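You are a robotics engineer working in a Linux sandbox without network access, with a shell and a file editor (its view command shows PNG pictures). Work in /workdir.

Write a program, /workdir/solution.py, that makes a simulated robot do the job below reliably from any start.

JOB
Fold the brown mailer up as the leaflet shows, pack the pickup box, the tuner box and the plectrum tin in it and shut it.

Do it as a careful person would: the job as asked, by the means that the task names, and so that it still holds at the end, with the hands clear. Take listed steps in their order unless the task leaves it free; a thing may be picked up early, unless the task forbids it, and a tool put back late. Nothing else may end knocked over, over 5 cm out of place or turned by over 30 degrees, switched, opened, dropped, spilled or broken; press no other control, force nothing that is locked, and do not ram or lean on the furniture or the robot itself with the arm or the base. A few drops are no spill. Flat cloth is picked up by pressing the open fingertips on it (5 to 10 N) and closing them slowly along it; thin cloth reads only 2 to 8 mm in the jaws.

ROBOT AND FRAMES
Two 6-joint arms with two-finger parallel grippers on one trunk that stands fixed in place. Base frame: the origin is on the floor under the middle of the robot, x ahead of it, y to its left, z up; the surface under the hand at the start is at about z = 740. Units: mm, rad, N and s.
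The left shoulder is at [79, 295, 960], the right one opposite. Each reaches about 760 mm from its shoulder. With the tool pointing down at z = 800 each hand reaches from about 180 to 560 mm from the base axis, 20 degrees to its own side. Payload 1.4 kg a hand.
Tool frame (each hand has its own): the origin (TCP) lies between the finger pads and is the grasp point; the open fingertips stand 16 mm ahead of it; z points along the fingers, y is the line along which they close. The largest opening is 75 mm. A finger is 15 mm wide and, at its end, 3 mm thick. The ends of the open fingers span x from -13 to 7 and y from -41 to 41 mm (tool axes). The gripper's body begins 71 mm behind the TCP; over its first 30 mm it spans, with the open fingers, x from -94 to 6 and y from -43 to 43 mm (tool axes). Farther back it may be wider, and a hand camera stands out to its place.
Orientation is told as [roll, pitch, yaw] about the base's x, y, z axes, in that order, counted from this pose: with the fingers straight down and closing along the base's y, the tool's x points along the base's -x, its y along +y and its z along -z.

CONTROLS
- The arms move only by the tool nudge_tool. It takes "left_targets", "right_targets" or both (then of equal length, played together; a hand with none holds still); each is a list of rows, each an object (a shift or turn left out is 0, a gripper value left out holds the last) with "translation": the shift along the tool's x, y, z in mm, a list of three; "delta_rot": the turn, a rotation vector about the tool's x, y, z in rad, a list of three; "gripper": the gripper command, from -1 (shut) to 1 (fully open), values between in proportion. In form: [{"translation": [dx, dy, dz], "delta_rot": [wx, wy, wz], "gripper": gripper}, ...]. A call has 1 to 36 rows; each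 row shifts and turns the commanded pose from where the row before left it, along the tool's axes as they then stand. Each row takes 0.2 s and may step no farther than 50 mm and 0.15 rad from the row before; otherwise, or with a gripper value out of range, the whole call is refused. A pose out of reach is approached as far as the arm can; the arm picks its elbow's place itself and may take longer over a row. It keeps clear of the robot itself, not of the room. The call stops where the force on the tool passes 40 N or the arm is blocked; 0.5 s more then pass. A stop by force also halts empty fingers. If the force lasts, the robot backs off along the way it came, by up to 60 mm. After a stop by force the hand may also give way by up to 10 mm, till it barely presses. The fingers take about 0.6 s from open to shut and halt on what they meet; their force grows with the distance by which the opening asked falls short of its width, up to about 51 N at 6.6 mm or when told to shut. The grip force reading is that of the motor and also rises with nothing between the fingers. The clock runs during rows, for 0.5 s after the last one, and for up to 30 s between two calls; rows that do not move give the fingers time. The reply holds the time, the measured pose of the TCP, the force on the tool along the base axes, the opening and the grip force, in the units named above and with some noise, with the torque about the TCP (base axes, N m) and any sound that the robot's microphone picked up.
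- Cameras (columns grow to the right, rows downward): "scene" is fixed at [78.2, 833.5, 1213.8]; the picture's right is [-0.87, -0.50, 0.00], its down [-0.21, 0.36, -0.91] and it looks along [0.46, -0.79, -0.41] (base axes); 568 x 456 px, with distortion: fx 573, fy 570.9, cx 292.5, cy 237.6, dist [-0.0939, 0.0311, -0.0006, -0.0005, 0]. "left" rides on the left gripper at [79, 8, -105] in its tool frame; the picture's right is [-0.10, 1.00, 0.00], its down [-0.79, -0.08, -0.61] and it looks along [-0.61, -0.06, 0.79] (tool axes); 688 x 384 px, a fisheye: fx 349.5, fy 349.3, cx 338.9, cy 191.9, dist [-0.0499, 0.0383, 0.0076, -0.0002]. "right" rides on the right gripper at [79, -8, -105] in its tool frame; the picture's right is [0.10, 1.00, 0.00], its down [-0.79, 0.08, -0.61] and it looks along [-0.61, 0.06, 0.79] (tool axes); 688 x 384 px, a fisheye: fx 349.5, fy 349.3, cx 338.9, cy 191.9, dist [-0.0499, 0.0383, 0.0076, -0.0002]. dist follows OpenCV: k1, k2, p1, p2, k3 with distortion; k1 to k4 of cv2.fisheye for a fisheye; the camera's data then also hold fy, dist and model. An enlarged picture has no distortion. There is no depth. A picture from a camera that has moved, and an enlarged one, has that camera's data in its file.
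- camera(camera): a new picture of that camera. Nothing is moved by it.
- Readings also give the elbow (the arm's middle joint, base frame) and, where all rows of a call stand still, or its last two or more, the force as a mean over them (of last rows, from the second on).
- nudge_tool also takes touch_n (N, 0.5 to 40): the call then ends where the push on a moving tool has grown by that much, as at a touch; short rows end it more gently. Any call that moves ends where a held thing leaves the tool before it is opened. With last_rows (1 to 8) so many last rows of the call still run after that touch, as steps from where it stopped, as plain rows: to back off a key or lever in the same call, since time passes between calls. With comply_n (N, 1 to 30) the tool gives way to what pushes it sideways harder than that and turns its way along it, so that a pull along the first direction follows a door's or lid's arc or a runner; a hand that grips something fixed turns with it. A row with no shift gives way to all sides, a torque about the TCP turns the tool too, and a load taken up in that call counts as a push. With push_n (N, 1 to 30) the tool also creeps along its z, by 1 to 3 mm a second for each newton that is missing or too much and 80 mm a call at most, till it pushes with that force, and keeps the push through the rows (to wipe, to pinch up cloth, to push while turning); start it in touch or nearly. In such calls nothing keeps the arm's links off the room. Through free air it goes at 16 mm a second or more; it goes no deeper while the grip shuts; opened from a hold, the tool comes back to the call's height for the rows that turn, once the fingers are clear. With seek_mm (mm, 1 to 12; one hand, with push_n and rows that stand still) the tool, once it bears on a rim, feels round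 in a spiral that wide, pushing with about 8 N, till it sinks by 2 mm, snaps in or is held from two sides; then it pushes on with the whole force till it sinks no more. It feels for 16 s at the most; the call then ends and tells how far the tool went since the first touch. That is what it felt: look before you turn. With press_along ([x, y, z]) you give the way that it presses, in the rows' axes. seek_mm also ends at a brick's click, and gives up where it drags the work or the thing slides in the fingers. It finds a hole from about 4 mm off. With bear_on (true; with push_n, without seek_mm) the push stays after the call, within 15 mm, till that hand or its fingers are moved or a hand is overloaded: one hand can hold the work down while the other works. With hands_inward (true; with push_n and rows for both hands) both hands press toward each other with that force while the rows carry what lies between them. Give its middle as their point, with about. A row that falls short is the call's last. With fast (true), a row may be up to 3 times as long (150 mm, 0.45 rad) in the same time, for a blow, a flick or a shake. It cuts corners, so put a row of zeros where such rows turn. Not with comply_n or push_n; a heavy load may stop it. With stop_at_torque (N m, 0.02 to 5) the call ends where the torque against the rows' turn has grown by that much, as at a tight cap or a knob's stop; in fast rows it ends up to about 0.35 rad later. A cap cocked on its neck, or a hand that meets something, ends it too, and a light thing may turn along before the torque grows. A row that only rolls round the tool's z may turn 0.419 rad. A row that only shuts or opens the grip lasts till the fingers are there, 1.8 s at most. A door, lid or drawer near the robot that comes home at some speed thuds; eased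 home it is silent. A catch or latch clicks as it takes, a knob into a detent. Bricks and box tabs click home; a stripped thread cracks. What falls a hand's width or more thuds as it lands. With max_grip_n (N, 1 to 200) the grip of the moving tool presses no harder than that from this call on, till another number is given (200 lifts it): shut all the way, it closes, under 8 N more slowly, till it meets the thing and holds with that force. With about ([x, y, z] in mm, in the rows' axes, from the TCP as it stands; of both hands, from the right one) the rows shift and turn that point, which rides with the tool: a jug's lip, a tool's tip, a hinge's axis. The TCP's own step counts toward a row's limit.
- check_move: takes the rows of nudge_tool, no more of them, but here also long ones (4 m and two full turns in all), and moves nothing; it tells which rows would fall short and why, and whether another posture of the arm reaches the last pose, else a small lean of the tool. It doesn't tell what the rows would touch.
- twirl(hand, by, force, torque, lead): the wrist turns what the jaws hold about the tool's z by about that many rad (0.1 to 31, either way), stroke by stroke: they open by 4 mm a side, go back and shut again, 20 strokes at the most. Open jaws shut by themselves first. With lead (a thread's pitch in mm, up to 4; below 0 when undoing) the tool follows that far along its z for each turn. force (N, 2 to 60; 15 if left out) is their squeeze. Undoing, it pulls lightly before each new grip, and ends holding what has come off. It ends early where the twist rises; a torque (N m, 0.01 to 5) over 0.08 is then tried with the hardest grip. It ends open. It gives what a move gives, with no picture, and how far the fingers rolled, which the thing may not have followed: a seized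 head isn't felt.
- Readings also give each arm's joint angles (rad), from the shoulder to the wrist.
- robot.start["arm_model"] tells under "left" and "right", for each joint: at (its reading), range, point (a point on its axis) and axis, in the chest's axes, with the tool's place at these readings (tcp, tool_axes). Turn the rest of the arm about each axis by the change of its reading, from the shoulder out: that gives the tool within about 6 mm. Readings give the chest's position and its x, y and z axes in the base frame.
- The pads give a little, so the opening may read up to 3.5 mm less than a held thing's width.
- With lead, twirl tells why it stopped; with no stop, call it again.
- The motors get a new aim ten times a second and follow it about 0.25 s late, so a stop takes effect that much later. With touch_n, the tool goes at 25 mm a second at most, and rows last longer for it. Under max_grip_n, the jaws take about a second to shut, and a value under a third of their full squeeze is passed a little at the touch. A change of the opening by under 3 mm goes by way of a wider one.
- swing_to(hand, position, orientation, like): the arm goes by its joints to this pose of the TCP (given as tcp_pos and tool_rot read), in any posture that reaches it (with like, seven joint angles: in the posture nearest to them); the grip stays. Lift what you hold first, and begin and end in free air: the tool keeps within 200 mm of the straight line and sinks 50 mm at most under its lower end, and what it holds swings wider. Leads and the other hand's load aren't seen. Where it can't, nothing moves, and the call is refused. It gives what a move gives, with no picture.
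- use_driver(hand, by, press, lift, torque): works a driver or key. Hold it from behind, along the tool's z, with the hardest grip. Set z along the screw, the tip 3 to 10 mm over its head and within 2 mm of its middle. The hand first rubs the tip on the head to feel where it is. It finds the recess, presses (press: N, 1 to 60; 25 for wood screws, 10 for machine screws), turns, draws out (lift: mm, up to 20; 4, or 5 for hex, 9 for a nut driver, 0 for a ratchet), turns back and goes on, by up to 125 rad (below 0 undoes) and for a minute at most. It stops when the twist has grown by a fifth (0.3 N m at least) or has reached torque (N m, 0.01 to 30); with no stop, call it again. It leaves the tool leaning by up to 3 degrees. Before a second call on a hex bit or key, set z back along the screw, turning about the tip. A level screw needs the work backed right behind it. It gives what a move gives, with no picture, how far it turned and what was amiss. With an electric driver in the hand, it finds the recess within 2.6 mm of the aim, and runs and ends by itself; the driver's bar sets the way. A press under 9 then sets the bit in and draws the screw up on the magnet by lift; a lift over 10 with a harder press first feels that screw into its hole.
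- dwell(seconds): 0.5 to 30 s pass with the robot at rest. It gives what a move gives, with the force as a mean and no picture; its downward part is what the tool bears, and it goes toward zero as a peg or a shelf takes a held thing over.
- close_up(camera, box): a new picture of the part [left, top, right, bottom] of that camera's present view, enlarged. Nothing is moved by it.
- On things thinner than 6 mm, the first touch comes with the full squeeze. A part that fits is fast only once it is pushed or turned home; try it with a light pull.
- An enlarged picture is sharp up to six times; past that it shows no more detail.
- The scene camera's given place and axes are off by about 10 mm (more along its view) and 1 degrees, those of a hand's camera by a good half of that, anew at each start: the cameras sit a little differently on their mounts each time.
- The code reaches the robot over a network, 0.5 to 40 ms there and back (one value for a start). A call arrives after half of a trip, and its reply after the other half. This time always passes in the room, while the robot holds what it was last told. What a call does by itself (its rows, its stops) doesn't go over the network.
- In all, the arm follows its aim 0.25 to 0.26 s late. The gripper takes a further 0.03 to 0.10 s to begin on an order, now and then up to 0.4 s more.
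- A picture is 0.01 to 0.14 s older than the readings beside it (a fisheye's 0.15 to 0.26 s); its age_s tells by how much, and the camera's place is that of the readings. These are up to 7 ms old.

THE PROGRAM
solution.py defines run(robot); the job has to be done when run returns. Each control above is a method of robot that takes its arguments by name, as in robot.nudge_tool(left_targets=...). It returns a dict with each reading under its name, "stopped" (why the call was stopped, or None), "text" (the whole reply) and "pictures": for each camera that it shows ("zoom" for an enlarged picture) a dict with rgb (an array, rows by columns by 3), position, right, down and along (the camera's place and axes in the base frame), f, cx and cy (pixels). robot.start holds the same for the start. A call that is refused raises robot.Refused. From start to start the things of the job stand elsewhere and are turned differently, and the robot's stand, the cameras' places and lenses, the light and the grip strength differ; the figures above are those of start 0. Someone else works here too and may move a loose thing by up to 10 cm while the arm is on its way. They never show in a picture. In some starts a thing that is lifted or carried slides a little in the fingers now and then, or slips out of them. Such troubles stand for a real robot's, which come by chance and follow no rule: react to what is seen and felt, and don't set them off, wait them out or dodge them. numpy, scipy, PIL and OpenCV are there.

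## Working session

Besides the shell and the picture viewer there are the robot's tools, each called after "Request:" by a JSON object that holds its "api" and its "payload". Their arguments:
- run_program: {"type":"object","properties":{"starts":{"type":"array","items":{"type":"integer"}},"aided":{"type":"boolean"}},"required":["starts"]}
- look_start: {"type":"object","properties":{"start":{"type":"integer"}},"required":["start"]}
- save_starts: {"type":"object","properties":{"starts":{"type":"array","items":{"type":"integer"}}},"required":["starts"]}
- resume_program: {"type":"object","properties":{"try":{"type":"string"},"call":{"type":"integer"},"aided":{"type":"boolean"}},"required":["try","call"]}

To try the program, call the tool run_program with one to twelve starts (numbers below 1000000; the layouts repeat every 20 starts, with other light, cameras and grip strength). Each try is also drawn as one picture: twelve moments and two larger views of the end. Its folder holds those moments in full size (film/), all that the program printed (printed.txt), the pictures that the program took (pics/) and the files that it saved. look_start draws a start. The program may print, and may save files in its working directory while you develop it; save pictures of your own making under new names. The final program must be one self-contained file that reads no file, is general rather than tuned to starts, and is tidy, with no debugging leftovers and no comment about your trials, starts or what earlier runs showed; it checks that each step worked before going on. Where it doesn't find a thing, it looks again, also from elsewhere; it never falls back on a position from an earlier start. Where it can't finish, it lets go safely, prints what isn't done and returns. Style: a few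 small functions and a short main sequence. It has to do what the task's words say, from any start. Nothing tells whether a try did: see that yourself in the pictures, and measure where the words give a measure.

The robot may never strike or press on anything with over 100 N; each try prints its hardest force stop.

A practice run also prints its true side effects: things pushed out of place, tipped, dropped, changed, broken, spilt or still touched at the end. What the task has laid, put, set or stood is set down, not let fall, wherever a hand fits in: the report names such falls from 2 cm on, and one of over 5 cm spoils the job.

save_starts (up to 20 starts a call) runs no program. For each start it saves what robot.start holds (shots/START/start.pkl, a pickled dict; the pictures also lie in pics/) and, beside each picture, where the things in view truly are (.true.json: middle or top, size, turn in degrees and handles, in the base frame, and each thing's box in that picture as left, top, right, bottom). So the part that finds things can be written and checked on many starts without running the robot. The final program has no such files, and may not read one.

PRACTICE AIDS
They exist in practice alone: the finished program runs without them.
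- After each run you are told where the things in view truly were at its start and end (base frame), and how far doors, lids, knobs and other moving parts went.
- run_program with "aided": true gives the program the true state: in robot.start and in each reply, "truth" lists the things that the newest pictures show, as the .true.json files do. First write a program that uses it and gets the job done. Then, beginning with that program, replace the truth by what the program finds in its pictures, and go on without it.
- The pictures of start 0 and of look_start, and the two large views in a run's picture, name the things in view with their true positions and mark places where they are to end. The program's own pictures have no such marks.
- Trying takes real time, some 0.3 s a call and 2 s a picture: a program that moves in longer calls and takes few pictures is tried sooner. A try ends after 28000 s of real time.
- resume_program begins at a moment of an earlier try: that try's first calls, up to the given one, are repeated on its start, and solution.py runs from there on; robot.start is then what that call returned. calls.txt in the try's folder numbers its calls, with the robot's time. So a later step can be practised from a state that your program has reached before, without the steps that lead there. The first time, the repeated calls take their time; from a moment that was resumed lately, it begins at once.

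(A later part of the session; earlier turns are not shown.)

```bash
cd /workdir && ls && wc -l src/* dev/*.py
```

```text
__pycache__
dev
pics
runs
shots
solution.py
src
start0
  102 src/a_geometry.py
  194 src/b_arms.py
   55 src/c_views.py
  148 src/d_blank.py
  245 src/e_fold.py
   95 dev/devlib.py
   13 dev/e1.py
   17 dev/e10.py
   16 dev/e11.py
   19 dev/e12.py
   17 dev/e13.py
   17 dev/e14.py
    6 dev/e15.py
   22 dev/e16.py
   10 dev/e17.py
    3 dev/e18.py
   19 dev/e19.py
   29 dev/e2.py
   13 dev/e20.py
   15 dev/e21.py
   23 dev/e3.py
   22 dev/e4.py
   11 dev/e5.py
   13 dev/e6.py
   15 dev/e7.py
   14 dev/e8.py
   21 dev/e9.py
   34 dev/fake.py
   43 dev/kin.py
   26 dev/lay.py
  104 dev/lib0.py
   15 dev/off.py
   13 dev/sheet.py
   19 dev/t1.py
   16 dev/t2.py
   30 dev/t3.py
   11 dev/t4.py
   29 dev/t5.py
   81 dev/vis.py
 1595 total
```

```bash
cd /workdir && cat src/a_geometry.py src/b_arms.py
```

```text
"""Fold a roll-end mailer, pack three things in it and shut it.

Lengths are in mm and angles in degrees, but for the joints (rad).
Box axes: u toward the lid, v to the left, w up, from the table under the middle of the floor.
"""
import re

import cv2
import numpy as np
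from scipy.optimize import least_squares
from scipy.spatial.transform import Rotation

TABLE = 740.0
LEFT, RIGHT = 1, -1
NAME = {LEFT: 'left', RIGHT: 'right'}
TIP = np.array([0, 0, 16.0])


class Failed(Exception):
    """A step could not be done."""


# ---------------------------------------------------------------- geometry

def vec(*values):
    return np.array(values, float)


def unit(v):
    return np.asarray(v, float) / np.linalg.norm(v)


def rotation(rotvec):
    return cv2.Rodrigues(np.asarray(rotvec, float))[0]


def rotvec(R):
    return Rotation.from_matrix(R).as_rotvec()


def turn(axis, degrees):
    return rotation(unit(axis) * np.radians(degrees))


def frame(R=np.eye(3), p=(0, 0, 0)):
    T = np.eye(4)
    T[:3, :3], T[:3, 3] = R, p
    return T


def offset(x):
    """The small move with shift x[:3] and rotation vector x[3:]."""
    return frame(rotation(x[3:6]), x[:3])


def hinge(point, axis, degrees):
    R = turn(axis, degrees)
    return frame(R, point - R @ point)


def apply(T, points):
    return np.asarray(points, float) @ T[:3, :3].T + T[:3, 3]


def inverse(T):
    return frame(T[:3, :3].T, -T[:3, :3].T @ T[:3, 3])


def on_table(x, y, yaw):
    return frame(turn((0, 0, 1), yaw), (x, y, TABLE))


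def pointing(fingers, camera):
    """Tool axes with the fingers along the first direction and the camera toward the second."""
    z = unit(fingers)
    x = unit(camera - z * np.dot(camera, z))
    return np.stack([x, np.cross(z, x), z], 1)


def tool(place, R, point=TIP):
    """The tool pose that brings a point of the tool to a place."""
    return frame(R, place - R @ point)


def blend(A, B, share):
    R = A[:3, :3] @ rotation(share * rotvec(A[:3, :3].T @ B[:3, :3]))
    return frame(R, A[:3, 3] + share * (B[:3, 3] - A[:3, 3]))


def gap(A, B):
    """Distance and angle (rad) between two poses."""
    return np.linalg.norm(A[:3, 3] - B[:3, 3]), np.linalg.norm(rotvec(A[:3, :3].T @ B[:3, :3]))


def cos(degrees):
    return np.cos(np.radians(degrees))


def sin(degrees):
    return np.sin(np.radians(degrees))


# ---------------------------------------------------------------- arms

class Arm:
    """One arm: its model, its errors (joint offsets, base, camera mount) and its present aim."""
    JOINTS = [0, 1, 3, 4, 5, 6]
    STIFFNESS = vec(80, 80, 80, 10, 10, 10) * 1000
    SPREAD = np.r_[[.012] * 3, [.04] * 3, [10] * 3, [.005] * 3, [5] * 3, [.009] * 3]

    def __init__(self, side, start):
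        self.side, self.name = side, NAME[side]
        model, chest = start['arm_model'][self.name], vec(*start['chest position'])
        self.at, limits, points, axes = (np.array(model[k])[self.JOINTS] for k in ('at', 'range', 'point', 'axis'))
        self.range = (limits + [.045, -.045]).T
        self.range[0, 2] = .45
        self.points, self.axes = points + chest, axes / np.linalg.norm(axes, axis=1)[:, None]
        self.home = frame(Rotation.from_matrix(np.array(model['tool_axes']).T).as_matrix(), model['tcp'] + chest)
        self.errors = np.zeros(18)
        self.read(start)
        self.opening = self.width
        self.relax()

    def relax(self):
        self.aim, self.sent, self.push = self.joints, np.r_[self.joints, self.opening], np.zeros(3)

    def chain(self, joints):
        """The tool pose as the robot reckons it, and the joints' points and axes."""
        R, t, points, axes = np.eye(3), np.zeros(3), [], []
        for point, axis, angle in zip(self.points, self.axes, joints - self.at):
            points.append(R @ point + t)
            axes.append(R @ axis)
            R = R @ rotation(axis * angle)
            t = points[-1] - R @ point
        return frame(R, t) @ self.home, np.array(points), np.array(axes)

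    def solve(self, T, joints, limits=(-np.inf, np.inf)):
        """The joint angles near the given ones for a reckoned pose, and the miss that is left."""
        for _ in range(40):
            now, points, axes = self.chain(joints)
            miss = np.r_[T[:3, 3] - now[:3, 3], 150 * rotvec(T[:3, :3] @ now[:3, :3].T)]
            J = np.vstack([np.cross(axes, now[:3, 3] - points).T, 150 * axes.T])
            wanted = joints + 1e-6 * np.sign(J.T @ miss)
            J *= np.clip(wanted, *limits) == wanted
            step = np.linalg.solve(J.T @ J + (4 + np.linalg.norm(miss) * 20) * np.eye(6), J.T @ miss)
            if abs(step).max() < 3e-5:
                break
            joints = np.clip(joints + step * min(1, .4 / abs(step).max()), *limits)
        return joints, np.linalg.norm(miss)

    def base(self, errors):
        shoulder = frame(p=self.points[0])
        return shoulder @ offset(errors[6:12]) @ inverse(shoulder)

    def true_pose(self, joints, errors=None):
        errors = self.errors if errors is None else errors
        return self.base(errors) @ self.chain(joints + errors[:6])[0]

    def true_camera(self, joints, given, errors=None):
        errors = self.errors if errors is None else errors
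        mount = frame(p=(79, 0, -105))
        in_tool = mount @ offset(errors[12:]) @ inverse(mount) @ inverse(self.chain(joints)[0]) @ given
        return self.true_pose(joints, errors) @ in_tool

    def joints_for(self, T, near=None):
        near = self.aim if near is None else near
        joints, miss = self.solve(inverse(self.base(self.errors)) @ T, near + self.errors[:6], self.range + self.errors[:6])
        return joints - self.errors[:6], miss

    def reaches(self, *poses):
        joints = self.at
        for T in poses:
            joints, miss = self.joints_for(T, joints)
            if miss > 1:
                return False
        return True

    def read(self, reply):
        R = Rotation.from_euler('xyz', reply[self.name + '_tool_rot']).as_matrix() * [-1, 1, -1]
        rough = np.array(reply[self.name + '_joint angles'])[self.JOINTS]
        self.joints = self.solve(frame(R, reply[self.name + '_tcp_pos']), rough)[0]
        self.width = reply[self.name + '_grip_width']
        self.force = vec(*reply[self.name + '_ft_force'])

    @property
    def pose(self):
        return self.true_pose(self.joints)

    @property
    def goal(self):
        return self.true_pose(self.aim)

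    def leg(self, waypoint):
        """Pose, force and opening before and after a waypoint."""
        before = [self.goal, self.push, self.opening]
        after = list(before)
        for part in waypoint if isinstance(waypoint, tuple) else (waypoint,):
            after[2 - np.ndim(part)] = part
        return before, after

    def head_for(self, T, push, opening):
        """Aim at a true pose; gives the joints and the opening to ask for, so that the fingertips push with a force there."""
        self.aim, miss = self.joints_for(T)
        if miss > 2: far(self.name, T[:3, 3], miss, self.aim)
        if miss > 30 and not S.get('fake'):
            raise Failed(f'the {self.name} hand cannot reach {T[:3, 3].round()}')
        self.push, self.opening = push, opening
        pose, points, axes = self.chain(self.aim)
        give = np.cross(axes, apply(pose, TIP) - points) @ push / self.STIFFNESS
        return np.r_[np.clip(self.aim + give, *self.range), opening]

    def row(self, target):
        step = inverse(self.chain(self.sent[:6])[0]) @ self.chain(target[:6])[0]
        self.sent = target
        return {'translation': step[:3, 3].tolist(), 'delta_rot': rotvec(step[:3, :3]).tolist(),
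                'gripper': float(np.clip(target[6] / 37.5 - 1, -1, 1))}


class Rig:
    """Both arms and the cameras, in true coordinates."""

    def __init__(self, robot):
        self.robot = robot
        self.arms = {side: Arm(side, robot.start) for side in NAME}
        self.reply = robot.start

    def __getitem__(self, side):
        return self.arms[side]

    def take(self, reply):
        self.reply = reply
        for arm in self.arms.values():
            arm.read(reply)

    def move(self, paths, step=40, rest=0, **options):
        """Play paths {side: [waypoint, ...]} together.

        A waypoint is a pose, an opening, a force to push with, or a tuple of these; what it leaves out stays.
        """
        plan = []
        for k in range(max(map(len, paths.values()))):
            legs = {self[side]: self[side].leg(path[k] if k < len(path) else ()) for side, path in paths.items()}
            count = max(self.steps(a[0], b[0], step, np.linalg.norm(a[1] - b[1]) * 2) for a, b in legs.values())
            for share in np.arange(1, count + 1) / count:
                plan.append({arm: arm.head_for(blend(a[0], b[0], share), *(x + share * (y - x) for x, y in zip(a[1:], b[1:])))
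                             for arm, (a, b) in legs.items()})
        return self.play(plan + plan[-1:] * rest, **options)

    def play(self, plan, **options):
        """Send a plan, a list of {arm: joints and opening}; False if a pose was out of reach."""
        pressing = {arm: arm.sent for arm in self.arms.values() if arm.push.any()}
        while plan:
            plan = self.in_rows(plan)
            rows = {arm.name + '_targets': [arm.row(entry[arm]) for entry in plan[:36]] for arm in plan[0]}
            self.take(self.robot.nudge_tool(**rows, **options))
            stop = self.reply['stopped']
            if stop and 'left the tool' in stop:
                for arm in self.arms.values():
                    arm.sent = np.r_[arm.joints, arm.opening]
                first = {**pressing, **{arm: arm.sent for arm in plan[0]}}
                plan = self.in_rows([first], 12) + [{**first, **entry} for entry in plan[int(re.search(r'row (\d+)', stop)[1]):] or plan[-1:]]
            elif stop:
                for arm in self.arms.values():
                    arm.relax()
                raise Failed(stop)
            elif 'out of reach' in self.reply['text']:
                for arm in plan[0]:
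                    if not arm.push.any():
                        arm.relax()
                return False
            else:
                plan = plan[36:]
        return True

    def in_rows(self, plan, step=44):
        """The plan with no step longer than a row may be."""
        rows = [{arm: arm.sent for arm in plan[0]}]
        for entry in plan:
            before = rows[-1]
            count = max(self.steps(arm.chain(before[arm][:6])[0], arm.chain(entry[arm][:6])[0], step) for arm in entry)
            rows += [{arm: before[arm] + (entry[arm] - before[arm]) * k / count for arm in entry} for k in range(1, count + 1)]
        return rows[1:]

    @staticmethod
    def steps(A, B, step, more=0):
        distance, angle = gap(A, B)
        return max(1, int(np.ceil(max((distance + more) / step, angle * 320 / min(step * 2.5, max(step, 40))))))

    def go(self, side, *path, **options):
        return self.move({side: path}, **options)

    def look(self, side):
        """A picture from a hand's camera."""
        return View(self.robot.camera(camera=NAME[side])['pictures'][NAME[side]], self[side])
```

```bash
cd /workdir && cat src/e_fold.py
```

```text
# ---------------------------------------------------------------- folding

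CARD = 3.0
DOWN, FREE = vec(0, 0, -1), np.zeros(3)


def leaning(side, inward=0, ahead=0, camera=(-1, 0, 0)):
    """Tool axes (box axes) for a hand on one side, its fingers slanting inward and toward the lid."""
    return pointing(vec(np.tan(np.radians(ahead)), -side * np.tan(np.radians(inward)), -1), vec(*camera) * (1, side, 1))


def lowest_tip(R, opening):
    """The corner of the fingertips that is nearest to the table."""
    corners = vec(*[(x, y * (opening / 2 + 2), 16) for x in (-7, 3) for y in (-1, 1)])
    heights = corners @ R[2]
    return corners[heights < heights.min() + .5].mean(0)


def lowest_pad(R, opening):
    """The lowest point of the edge that ends the lower finger's pad."""
    corners = vec(*[(x, y * opening / 2, 16) for x in (-7, 3) for y in (-1, 1)])
    heights = corners @ R[2]
    return corners[heights < heights.min() + .5].mean(0)


class Crease:
    """A hinge in the box's axes: its middle, the way that its panel runs when unfolded, and the way that it rises."""

    def __init__(self, middle, flat, rising=(0, 0, 1)):
        self.middle, self.flat, self.rising = vec(*middle), vec(*flat), vec(*rising)

    def along(self, angle):
        return self.flat * cos(angle) + self.rising * sin(angle)

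    def at(self, angle, reach, v=0, behind=CARD / 2):
        """A point on the panel's outer face, shifted by v to the left."""
        return self.middle + reach * self.along(angle) - behind * self.along(angle + 90) + (0, v, 0)

    def force(self, angle, onward):
        return onward * self.along(angle + 90)

    def turned(self, box, angle):
        """The move of the room that turns the panel by an angle."""
        return box @ hinge(self.middle, np.cross(self.flat, self.rising), angle) @ inverse(box)


FRONT, BACK = Crease((-51.5, 0, 1.5), (-1, 0, 0)), Crease((51.5, 0, 1.5), (1, 0, 0))


class Hand:
    """A hand that works on the box with one point of its fingers, in the box's axes."""

    def __init__(self, rig, side, box, R, point=TIP):
        self.rig, self.side, self.box, self.R, self.point = rig, side, box, R, vec(*point)

    def at(self, place, force=FREE, R=None):
        return self.box @ tool(vec(*place), self.R if R is None else R, self.point), self.box[:3, :3] @ force

    def go(self, *path, **options):
        return self.rig.go(self.side, *path, **options)

    @property
    def place(self):
        return apply(inverse(self.box) @ self.rig[self.side].pose, self.point)


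def hold_down(rig, side, box, place, inward=25, ahead=0, opening=0, force=21, brace=FREE, entry=None):
    """Press the fingertips on the card, so that the other hand can work on it; gives the way out again.

    The hand comes down at u = entry, leaning away from the lid, whose top edge its wrist would meet.
    """
    R, tilted = leaning(side, inward, ahead, (0, 1, 0)), leaning(side, inward, 16, (0, 1, 0))
    hand, over = Hand(rig, side, box, R, lowest_tip(R, opening)), (place[0] if entry is None else entry, place[1])
    way = [(*hand.at((*over, 105), R=tilted), 0), (*hand.at((*over, 16), R=tilted), 0), (*hand.at((*place, 13)), opening)]
    hand.go(*way)
    hand.go(hand.at((*place, CARD - 1)), force * DOWN, force * DOWN + brace, step=10, tag='hold')
    return side, way[::-1]


def let_up(rig, hold):
    side, way = hold
    rig.go(side, FREE, way[0], step=12)
    rig.go(side, *way[1:])


def carry(rig, side, moves, **options):
    """Take the hand through moves of the room, each counted from where the hand is now."""
    start = rig[side].goal
    return rig.go(side, *[move @ start for move in moves], **options)


def stand_by(rig, side, box):
    """Bring a working hand out to the side of the box."""
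    rig.go(side, box @ tool(vec(-45, side * 195, 130), leaning(side, 25, 10)))


def set_crease(rig):
    """A crease that is kept bent for a while springs back less."""
    rig.take(rig.robot.dwell(seconds=25))


def pinch_panel(rig, side, box, u, root, length, top):
    """Take hold of a flat panel's outer edge: one fingertip pushes against the edge and rises, lets go and slides under."""
    inward, edge = vec(0, -side, 0), vec(u, side * (root + length), 0)
    crease = Crease((u, side * root, CARD / 2), -inward)
    for lean, margin in ((45, 6), (50, 9), (42, 9), (48, 12)):
        R, start = leaning(side, lean), edge - margin * inward
        hand = Hand(rig, side, box, R, lowest_pad(R, 24))
        hand.go((*hand.at(start + (0, 0, 70)), 24), hand.at(start + (0, 0, 10)))
        peek(rig, side)
        hand.go(hand.at(start), 5 * DOWN, step=8)
        hand.go(2 * DOWN, hand.at(edge, 2 * DOWN + 3 * inward), hand.at(edge, 3 * DOWN + 8 * inward), step=1.5, tag='in')
        hand.go(*[hand.at(crease.at(angle, length, behind=0), np.interp(angle, (30, 60), (8, 4)) * inward)
                  for angle in np.linspace(0, top, 5)], step=6, tag='pried')
        hand.go(FREE, hand.at(crease.at(top, length + 15, side * top * .6)), hand.at(start + (0, 0, 6)), step=15, tag='let')
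        hand.go(hand.at(edge + 20 * inward + (0, 0, 6)), hand.at(crease.at(45, length - 20)), step=8)
        hand.point = TIP
        hand.go((*hand.at(crease.at(45, length - 20, behind=0), R=leaning(side, 45)), 0), step=3, rest=2, tag='pinch')
        if rig[side].width > 1:
            return
    raise Failed('a flat panel could not be lifted')


def pinch_wing(rig, side, box):
    holder = hold_down(rig, -side, box, (150, -side * 50), ahead=10, opening=20, force=22)
    pinch_panel(rig, side, box, 177, 77.1, 58.4, 35)
    let_up(rig, holder)


def start_walls(rig, side, box):
    """With a wing in the hand, bend the front and the back wall so far that a finger fits under each."""
    holder = hold_down(rig, -side, box, (-72, -side * 40), opening=20, force=18)
    carry(rig, side, [FRONT.turned(box, -angle) for angle in (10, 20, 30, 40, 28, 16)], step=20, tag='front')
    let_up(rig, holder)
    carry(rig, side, [FRONT.turned(box, angle) for angle in (8, 16)], step=20)
    holder = hold_down(rig, -side, box, (-25, -side * 30), opening=20)
    carry(rig, side, [BACK.turned(box, angle) for angle in (15, 30, 45, 58, 70, 58, 43, 28)], step=20, tag='back')
    let_up(rig, holder)


def push_back(rig, side, box, start, *stages):
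    """Push the back wall through stages (angle, reach, v, force) with the fingers' straight edge."""
    hand = Hand(rig, side, box, leaning(side, 45), (4, 0, 16))
    hand.go((*hand.at(BACK.at(start + 12, 130, side * 185)), 0), hand.at(BACK.at(start, 122, side * 160)),
            hand.at(BACK.at(start + 1, 122, side * 110)), step=25)
    hand.go(*[hand.at(BACK.at(angle, reach, side * v), BACK.force(angle, force)) for angle, reach, v, force in stages],
            step=12, rest=3, tag='back')
    if stages[-1][0] > 100:
        set_crease(rig)
    hand.go(*[hand.at(BACK.at(angle, 55, side * 66)) for angle in np.linspace(stages[-1][0] - 7, 68, 4)],
            hand.at(BACK.at(66, 55, side * 190) + (0, 0, 50)), step=20, tag='off')


def fold_back(rig, side, box):
    """Let the wing go and push the back wall far over, so that it springs back to upright."""
    holder = hold_down(rig, -side, box, (-31, 0), inward=20, ahead=44)
    rig.go(side, 20, rig[side].goal @ frame(p=(0, 0, -40)), step=15)
    push_back(rig, side, box, 20, (35, 118, 90, .5), (50, 108, 72, 1), (65, 90, 66, 1.3), (80, 68, 66, 2), (95, 56, 66, 2.5),
              (110, 55, 66, 3), (125, 55, 66, 3.5), (143, 55, 66, 6))
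    let_up(rig, holder)


def fold_front(rig, side, box):
    """Hook a finger under the front wall's edge and push the wall far over."""
    holder = hold_down(rig, -side, box, (29, -side * 8), inward=40, force=22, brace=vec(-3, 0, 0), entry=0)
    R = leaning(side, 30, 20, (0, 1, 0))
    hand = Hand(rig, side, box, R)

    def at(angle, reach, opening, v, force=FREE):
        hand.point = lowest_pad(R, opening)
        return *hand.at(FRONT.at(angle, reach, side * v), force), opening

    hand.go((*hand.at((-100, side * 110, 110)), 60), at(30, 85, 60, 24), at(4, 76, 60, 24))
    peek(rig, side)
    hand.go(at(4, 63, 60, 24, vec(4, 0, 0)), at(12, 61, 60, 24, vec(5, 0, 1)), at(25, 58, 55, 24, vec(5, 0, 1)),
            at(45, 55, 45, 30, vec(4, 0, 1)), step=8, tag='a45')
    hand.go(*[at(angle, 53, 24, v, FRONT.force(angle, force)) for angle, v, force in ((70, 48, 2.5), (95, 64, 2.5), (120, 70, 3), (143, 70, 6))],
            step=12, rest=3, tag='front')
    set_crease(rig)
    hand.go(at(135, 55, 24, 70), at(110, 58, 30, 70), at(90, 60, 30, 70), at(78, 62, 30, 70), at(78, 110, 30, 70), step=20, tag='off')
    let_up(rig, holder)


def hold_open(rig, side, box):
    """Hold the floor down with open fingers, which also keep the front and back walls from leaning in."""
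    return hold_down(rig, side, box, (0, side * 34), inward=30, opening=56, entry=4)


def ear_hand(rig, side, box, wall):
    return Hand(rig, side, box, leaning(side, 33, 12, (-.25, -1, 0)) if wall is FRONT else leaning(side, 35, 0, (-.1, -1, 0)))


def fold_ear(rig, side, box, wall):
    """Push an ear round till it points into the box. The wall gives way to the push, first inward, then outward."""
    def ear(tilt):
        return Crease(wall.at(tilt, 32, side * 85, 0), (0, side, 0), wall.along(tilt + 90))

    hand = ear_hand(rig, side, box, wall)
    hand.go((*hand.at(ear(66).at(0, 85, behind=22) + (0, 0, 50)), 0), hand.at(ear(66).at(0, 60, behind=22) + (0, 0, 15)),
            hand.at(ear(66).at(0, 33, behind=20) + (0, 0, 8)), step=30)
    peek(rig, side)
    for angle, tilt, force in ((10, 84, 1), (40, 86, 1.5), (70, 85, 1.7), (100, 78, 2), (125, 70, 2.5), (142, 64, 3.5)):
        hand.go(hand.at(ear(tilt).at(angle, 33, behind=4), ear(tilt).force(angle, force)), step=10, tag=f'e{angle}')
    set_crease(rig)
    hand.go(*[hand.at(ear(tilt).at(angle, 34, behind=4)) for angle, tilt in ((130, 66), (100, 70), (75, 70), (60, 70))],
            hand.at(ear(70).at(55, 34, side * 60, 4) + (0, 0, 30)), step=20, tag='off')


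def right_walls(rig, side, box):
    """Push the front and the back wall upright again."""
    push_back(rig, side, box, 45, (60, 108, 72, .5), (72, 85, 66, 1), (82, 64, 66, 1.5), (92, 56, 66, 2))
    stand_by(rig, side, box)
    hand = ear_hand(rig, side, box, FRONT)
    outside = [hand.at(FRONT.at(60, 45, side * v, 16) + (0, 0, w)) for v, w in ((150, 50), (110, 5), (62, 5))]
    hand.go(*outside, step=30)
    hand.go(hand.at(FRONT.at(92, 45, side * 62, 4), FRONT.force(90, 2)), step=10, rest=2, tag='front')
    hand.go(*outside[::-1], step=30, tag='off')


def fold_side(rig, side, box):
    """Raise a side against the ears, roll its inner wall over them and squeeze it home."""
    pinch_panel(rig, side, box, -26, 135, 94, 60)
    outer = Crease((-26, side * 88, 1.5), (0, side, 0))
    carry(rig, side, [outer.turned(box, angle) for angle in (15, 30, 45)], step=20, tag='carried')
    rig.go(side, 30, rig[side].goal @ frame(p=(0, 0, -45)), step=15, tag='released')
    hand = Hand(rig, side, box, leaning(side, 45), (0, 0, 16))
    hand.go((*hand.at(outer.at(45, 185)), 0), hand.at(outer.at(15, 160)), hand.at(outer.at(15, 100)), step=25, tag='under')
    hand.go(*[hand.at(outer.at(angle, 60, behind=4), outer.force(angle, 1.5), leaning(side, 45, ahead)) for angle, ahead in ((40, 10), (60, 20))], step=12, tag='s60')
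    hand.go(*[hand.at(outer.at(angle, 60, behind=4), outer.force(angle, force), leaning(side, 40, 28)) for angle, force in ((75, 2), (90, 3))], step=12, tag='s90')
    shot(rig,'s90',(0,side*80,60),110)
    inner = Crease((-3, side * 85, 71), (0, 0, 1), (0, -side, 0))

    def at(angle, opening, force, inward=0):
        hand.R = leaning(side, inward, 33)
        hand.point = vec(-2, -side * opening / 2, 16)
        return *hand.at(inner.at(angle, 48, behind=5), inner.force(angle, force)), opening

    for waypoint in ((0, 0, 1.5, 35), (30, 30, 1.5, 20), (60, 60, 2, 5), (90, 68, 2), (110, 62, 2), (130, 48, 2), (150, 34, 2), (165, 22, 2), (178, 16, 0)):
        hand.go(at(*waypoint), step=10, tag=f'r{waypoint[0]}')
        if waypoint[0] in (60, 130): shot(rig,'roll',(0,side*70,60),100)
    hand.go(0, rest=3, tag='squeeze')
    shot(rig,'squeeze',(0,side*70,60),100)
    hand.point = TIP
    hand.go(30, hand.at((-45, side * 85, 110)), step=20, tag='off')
    shot(rig,'side',(0,0,50),130)
```

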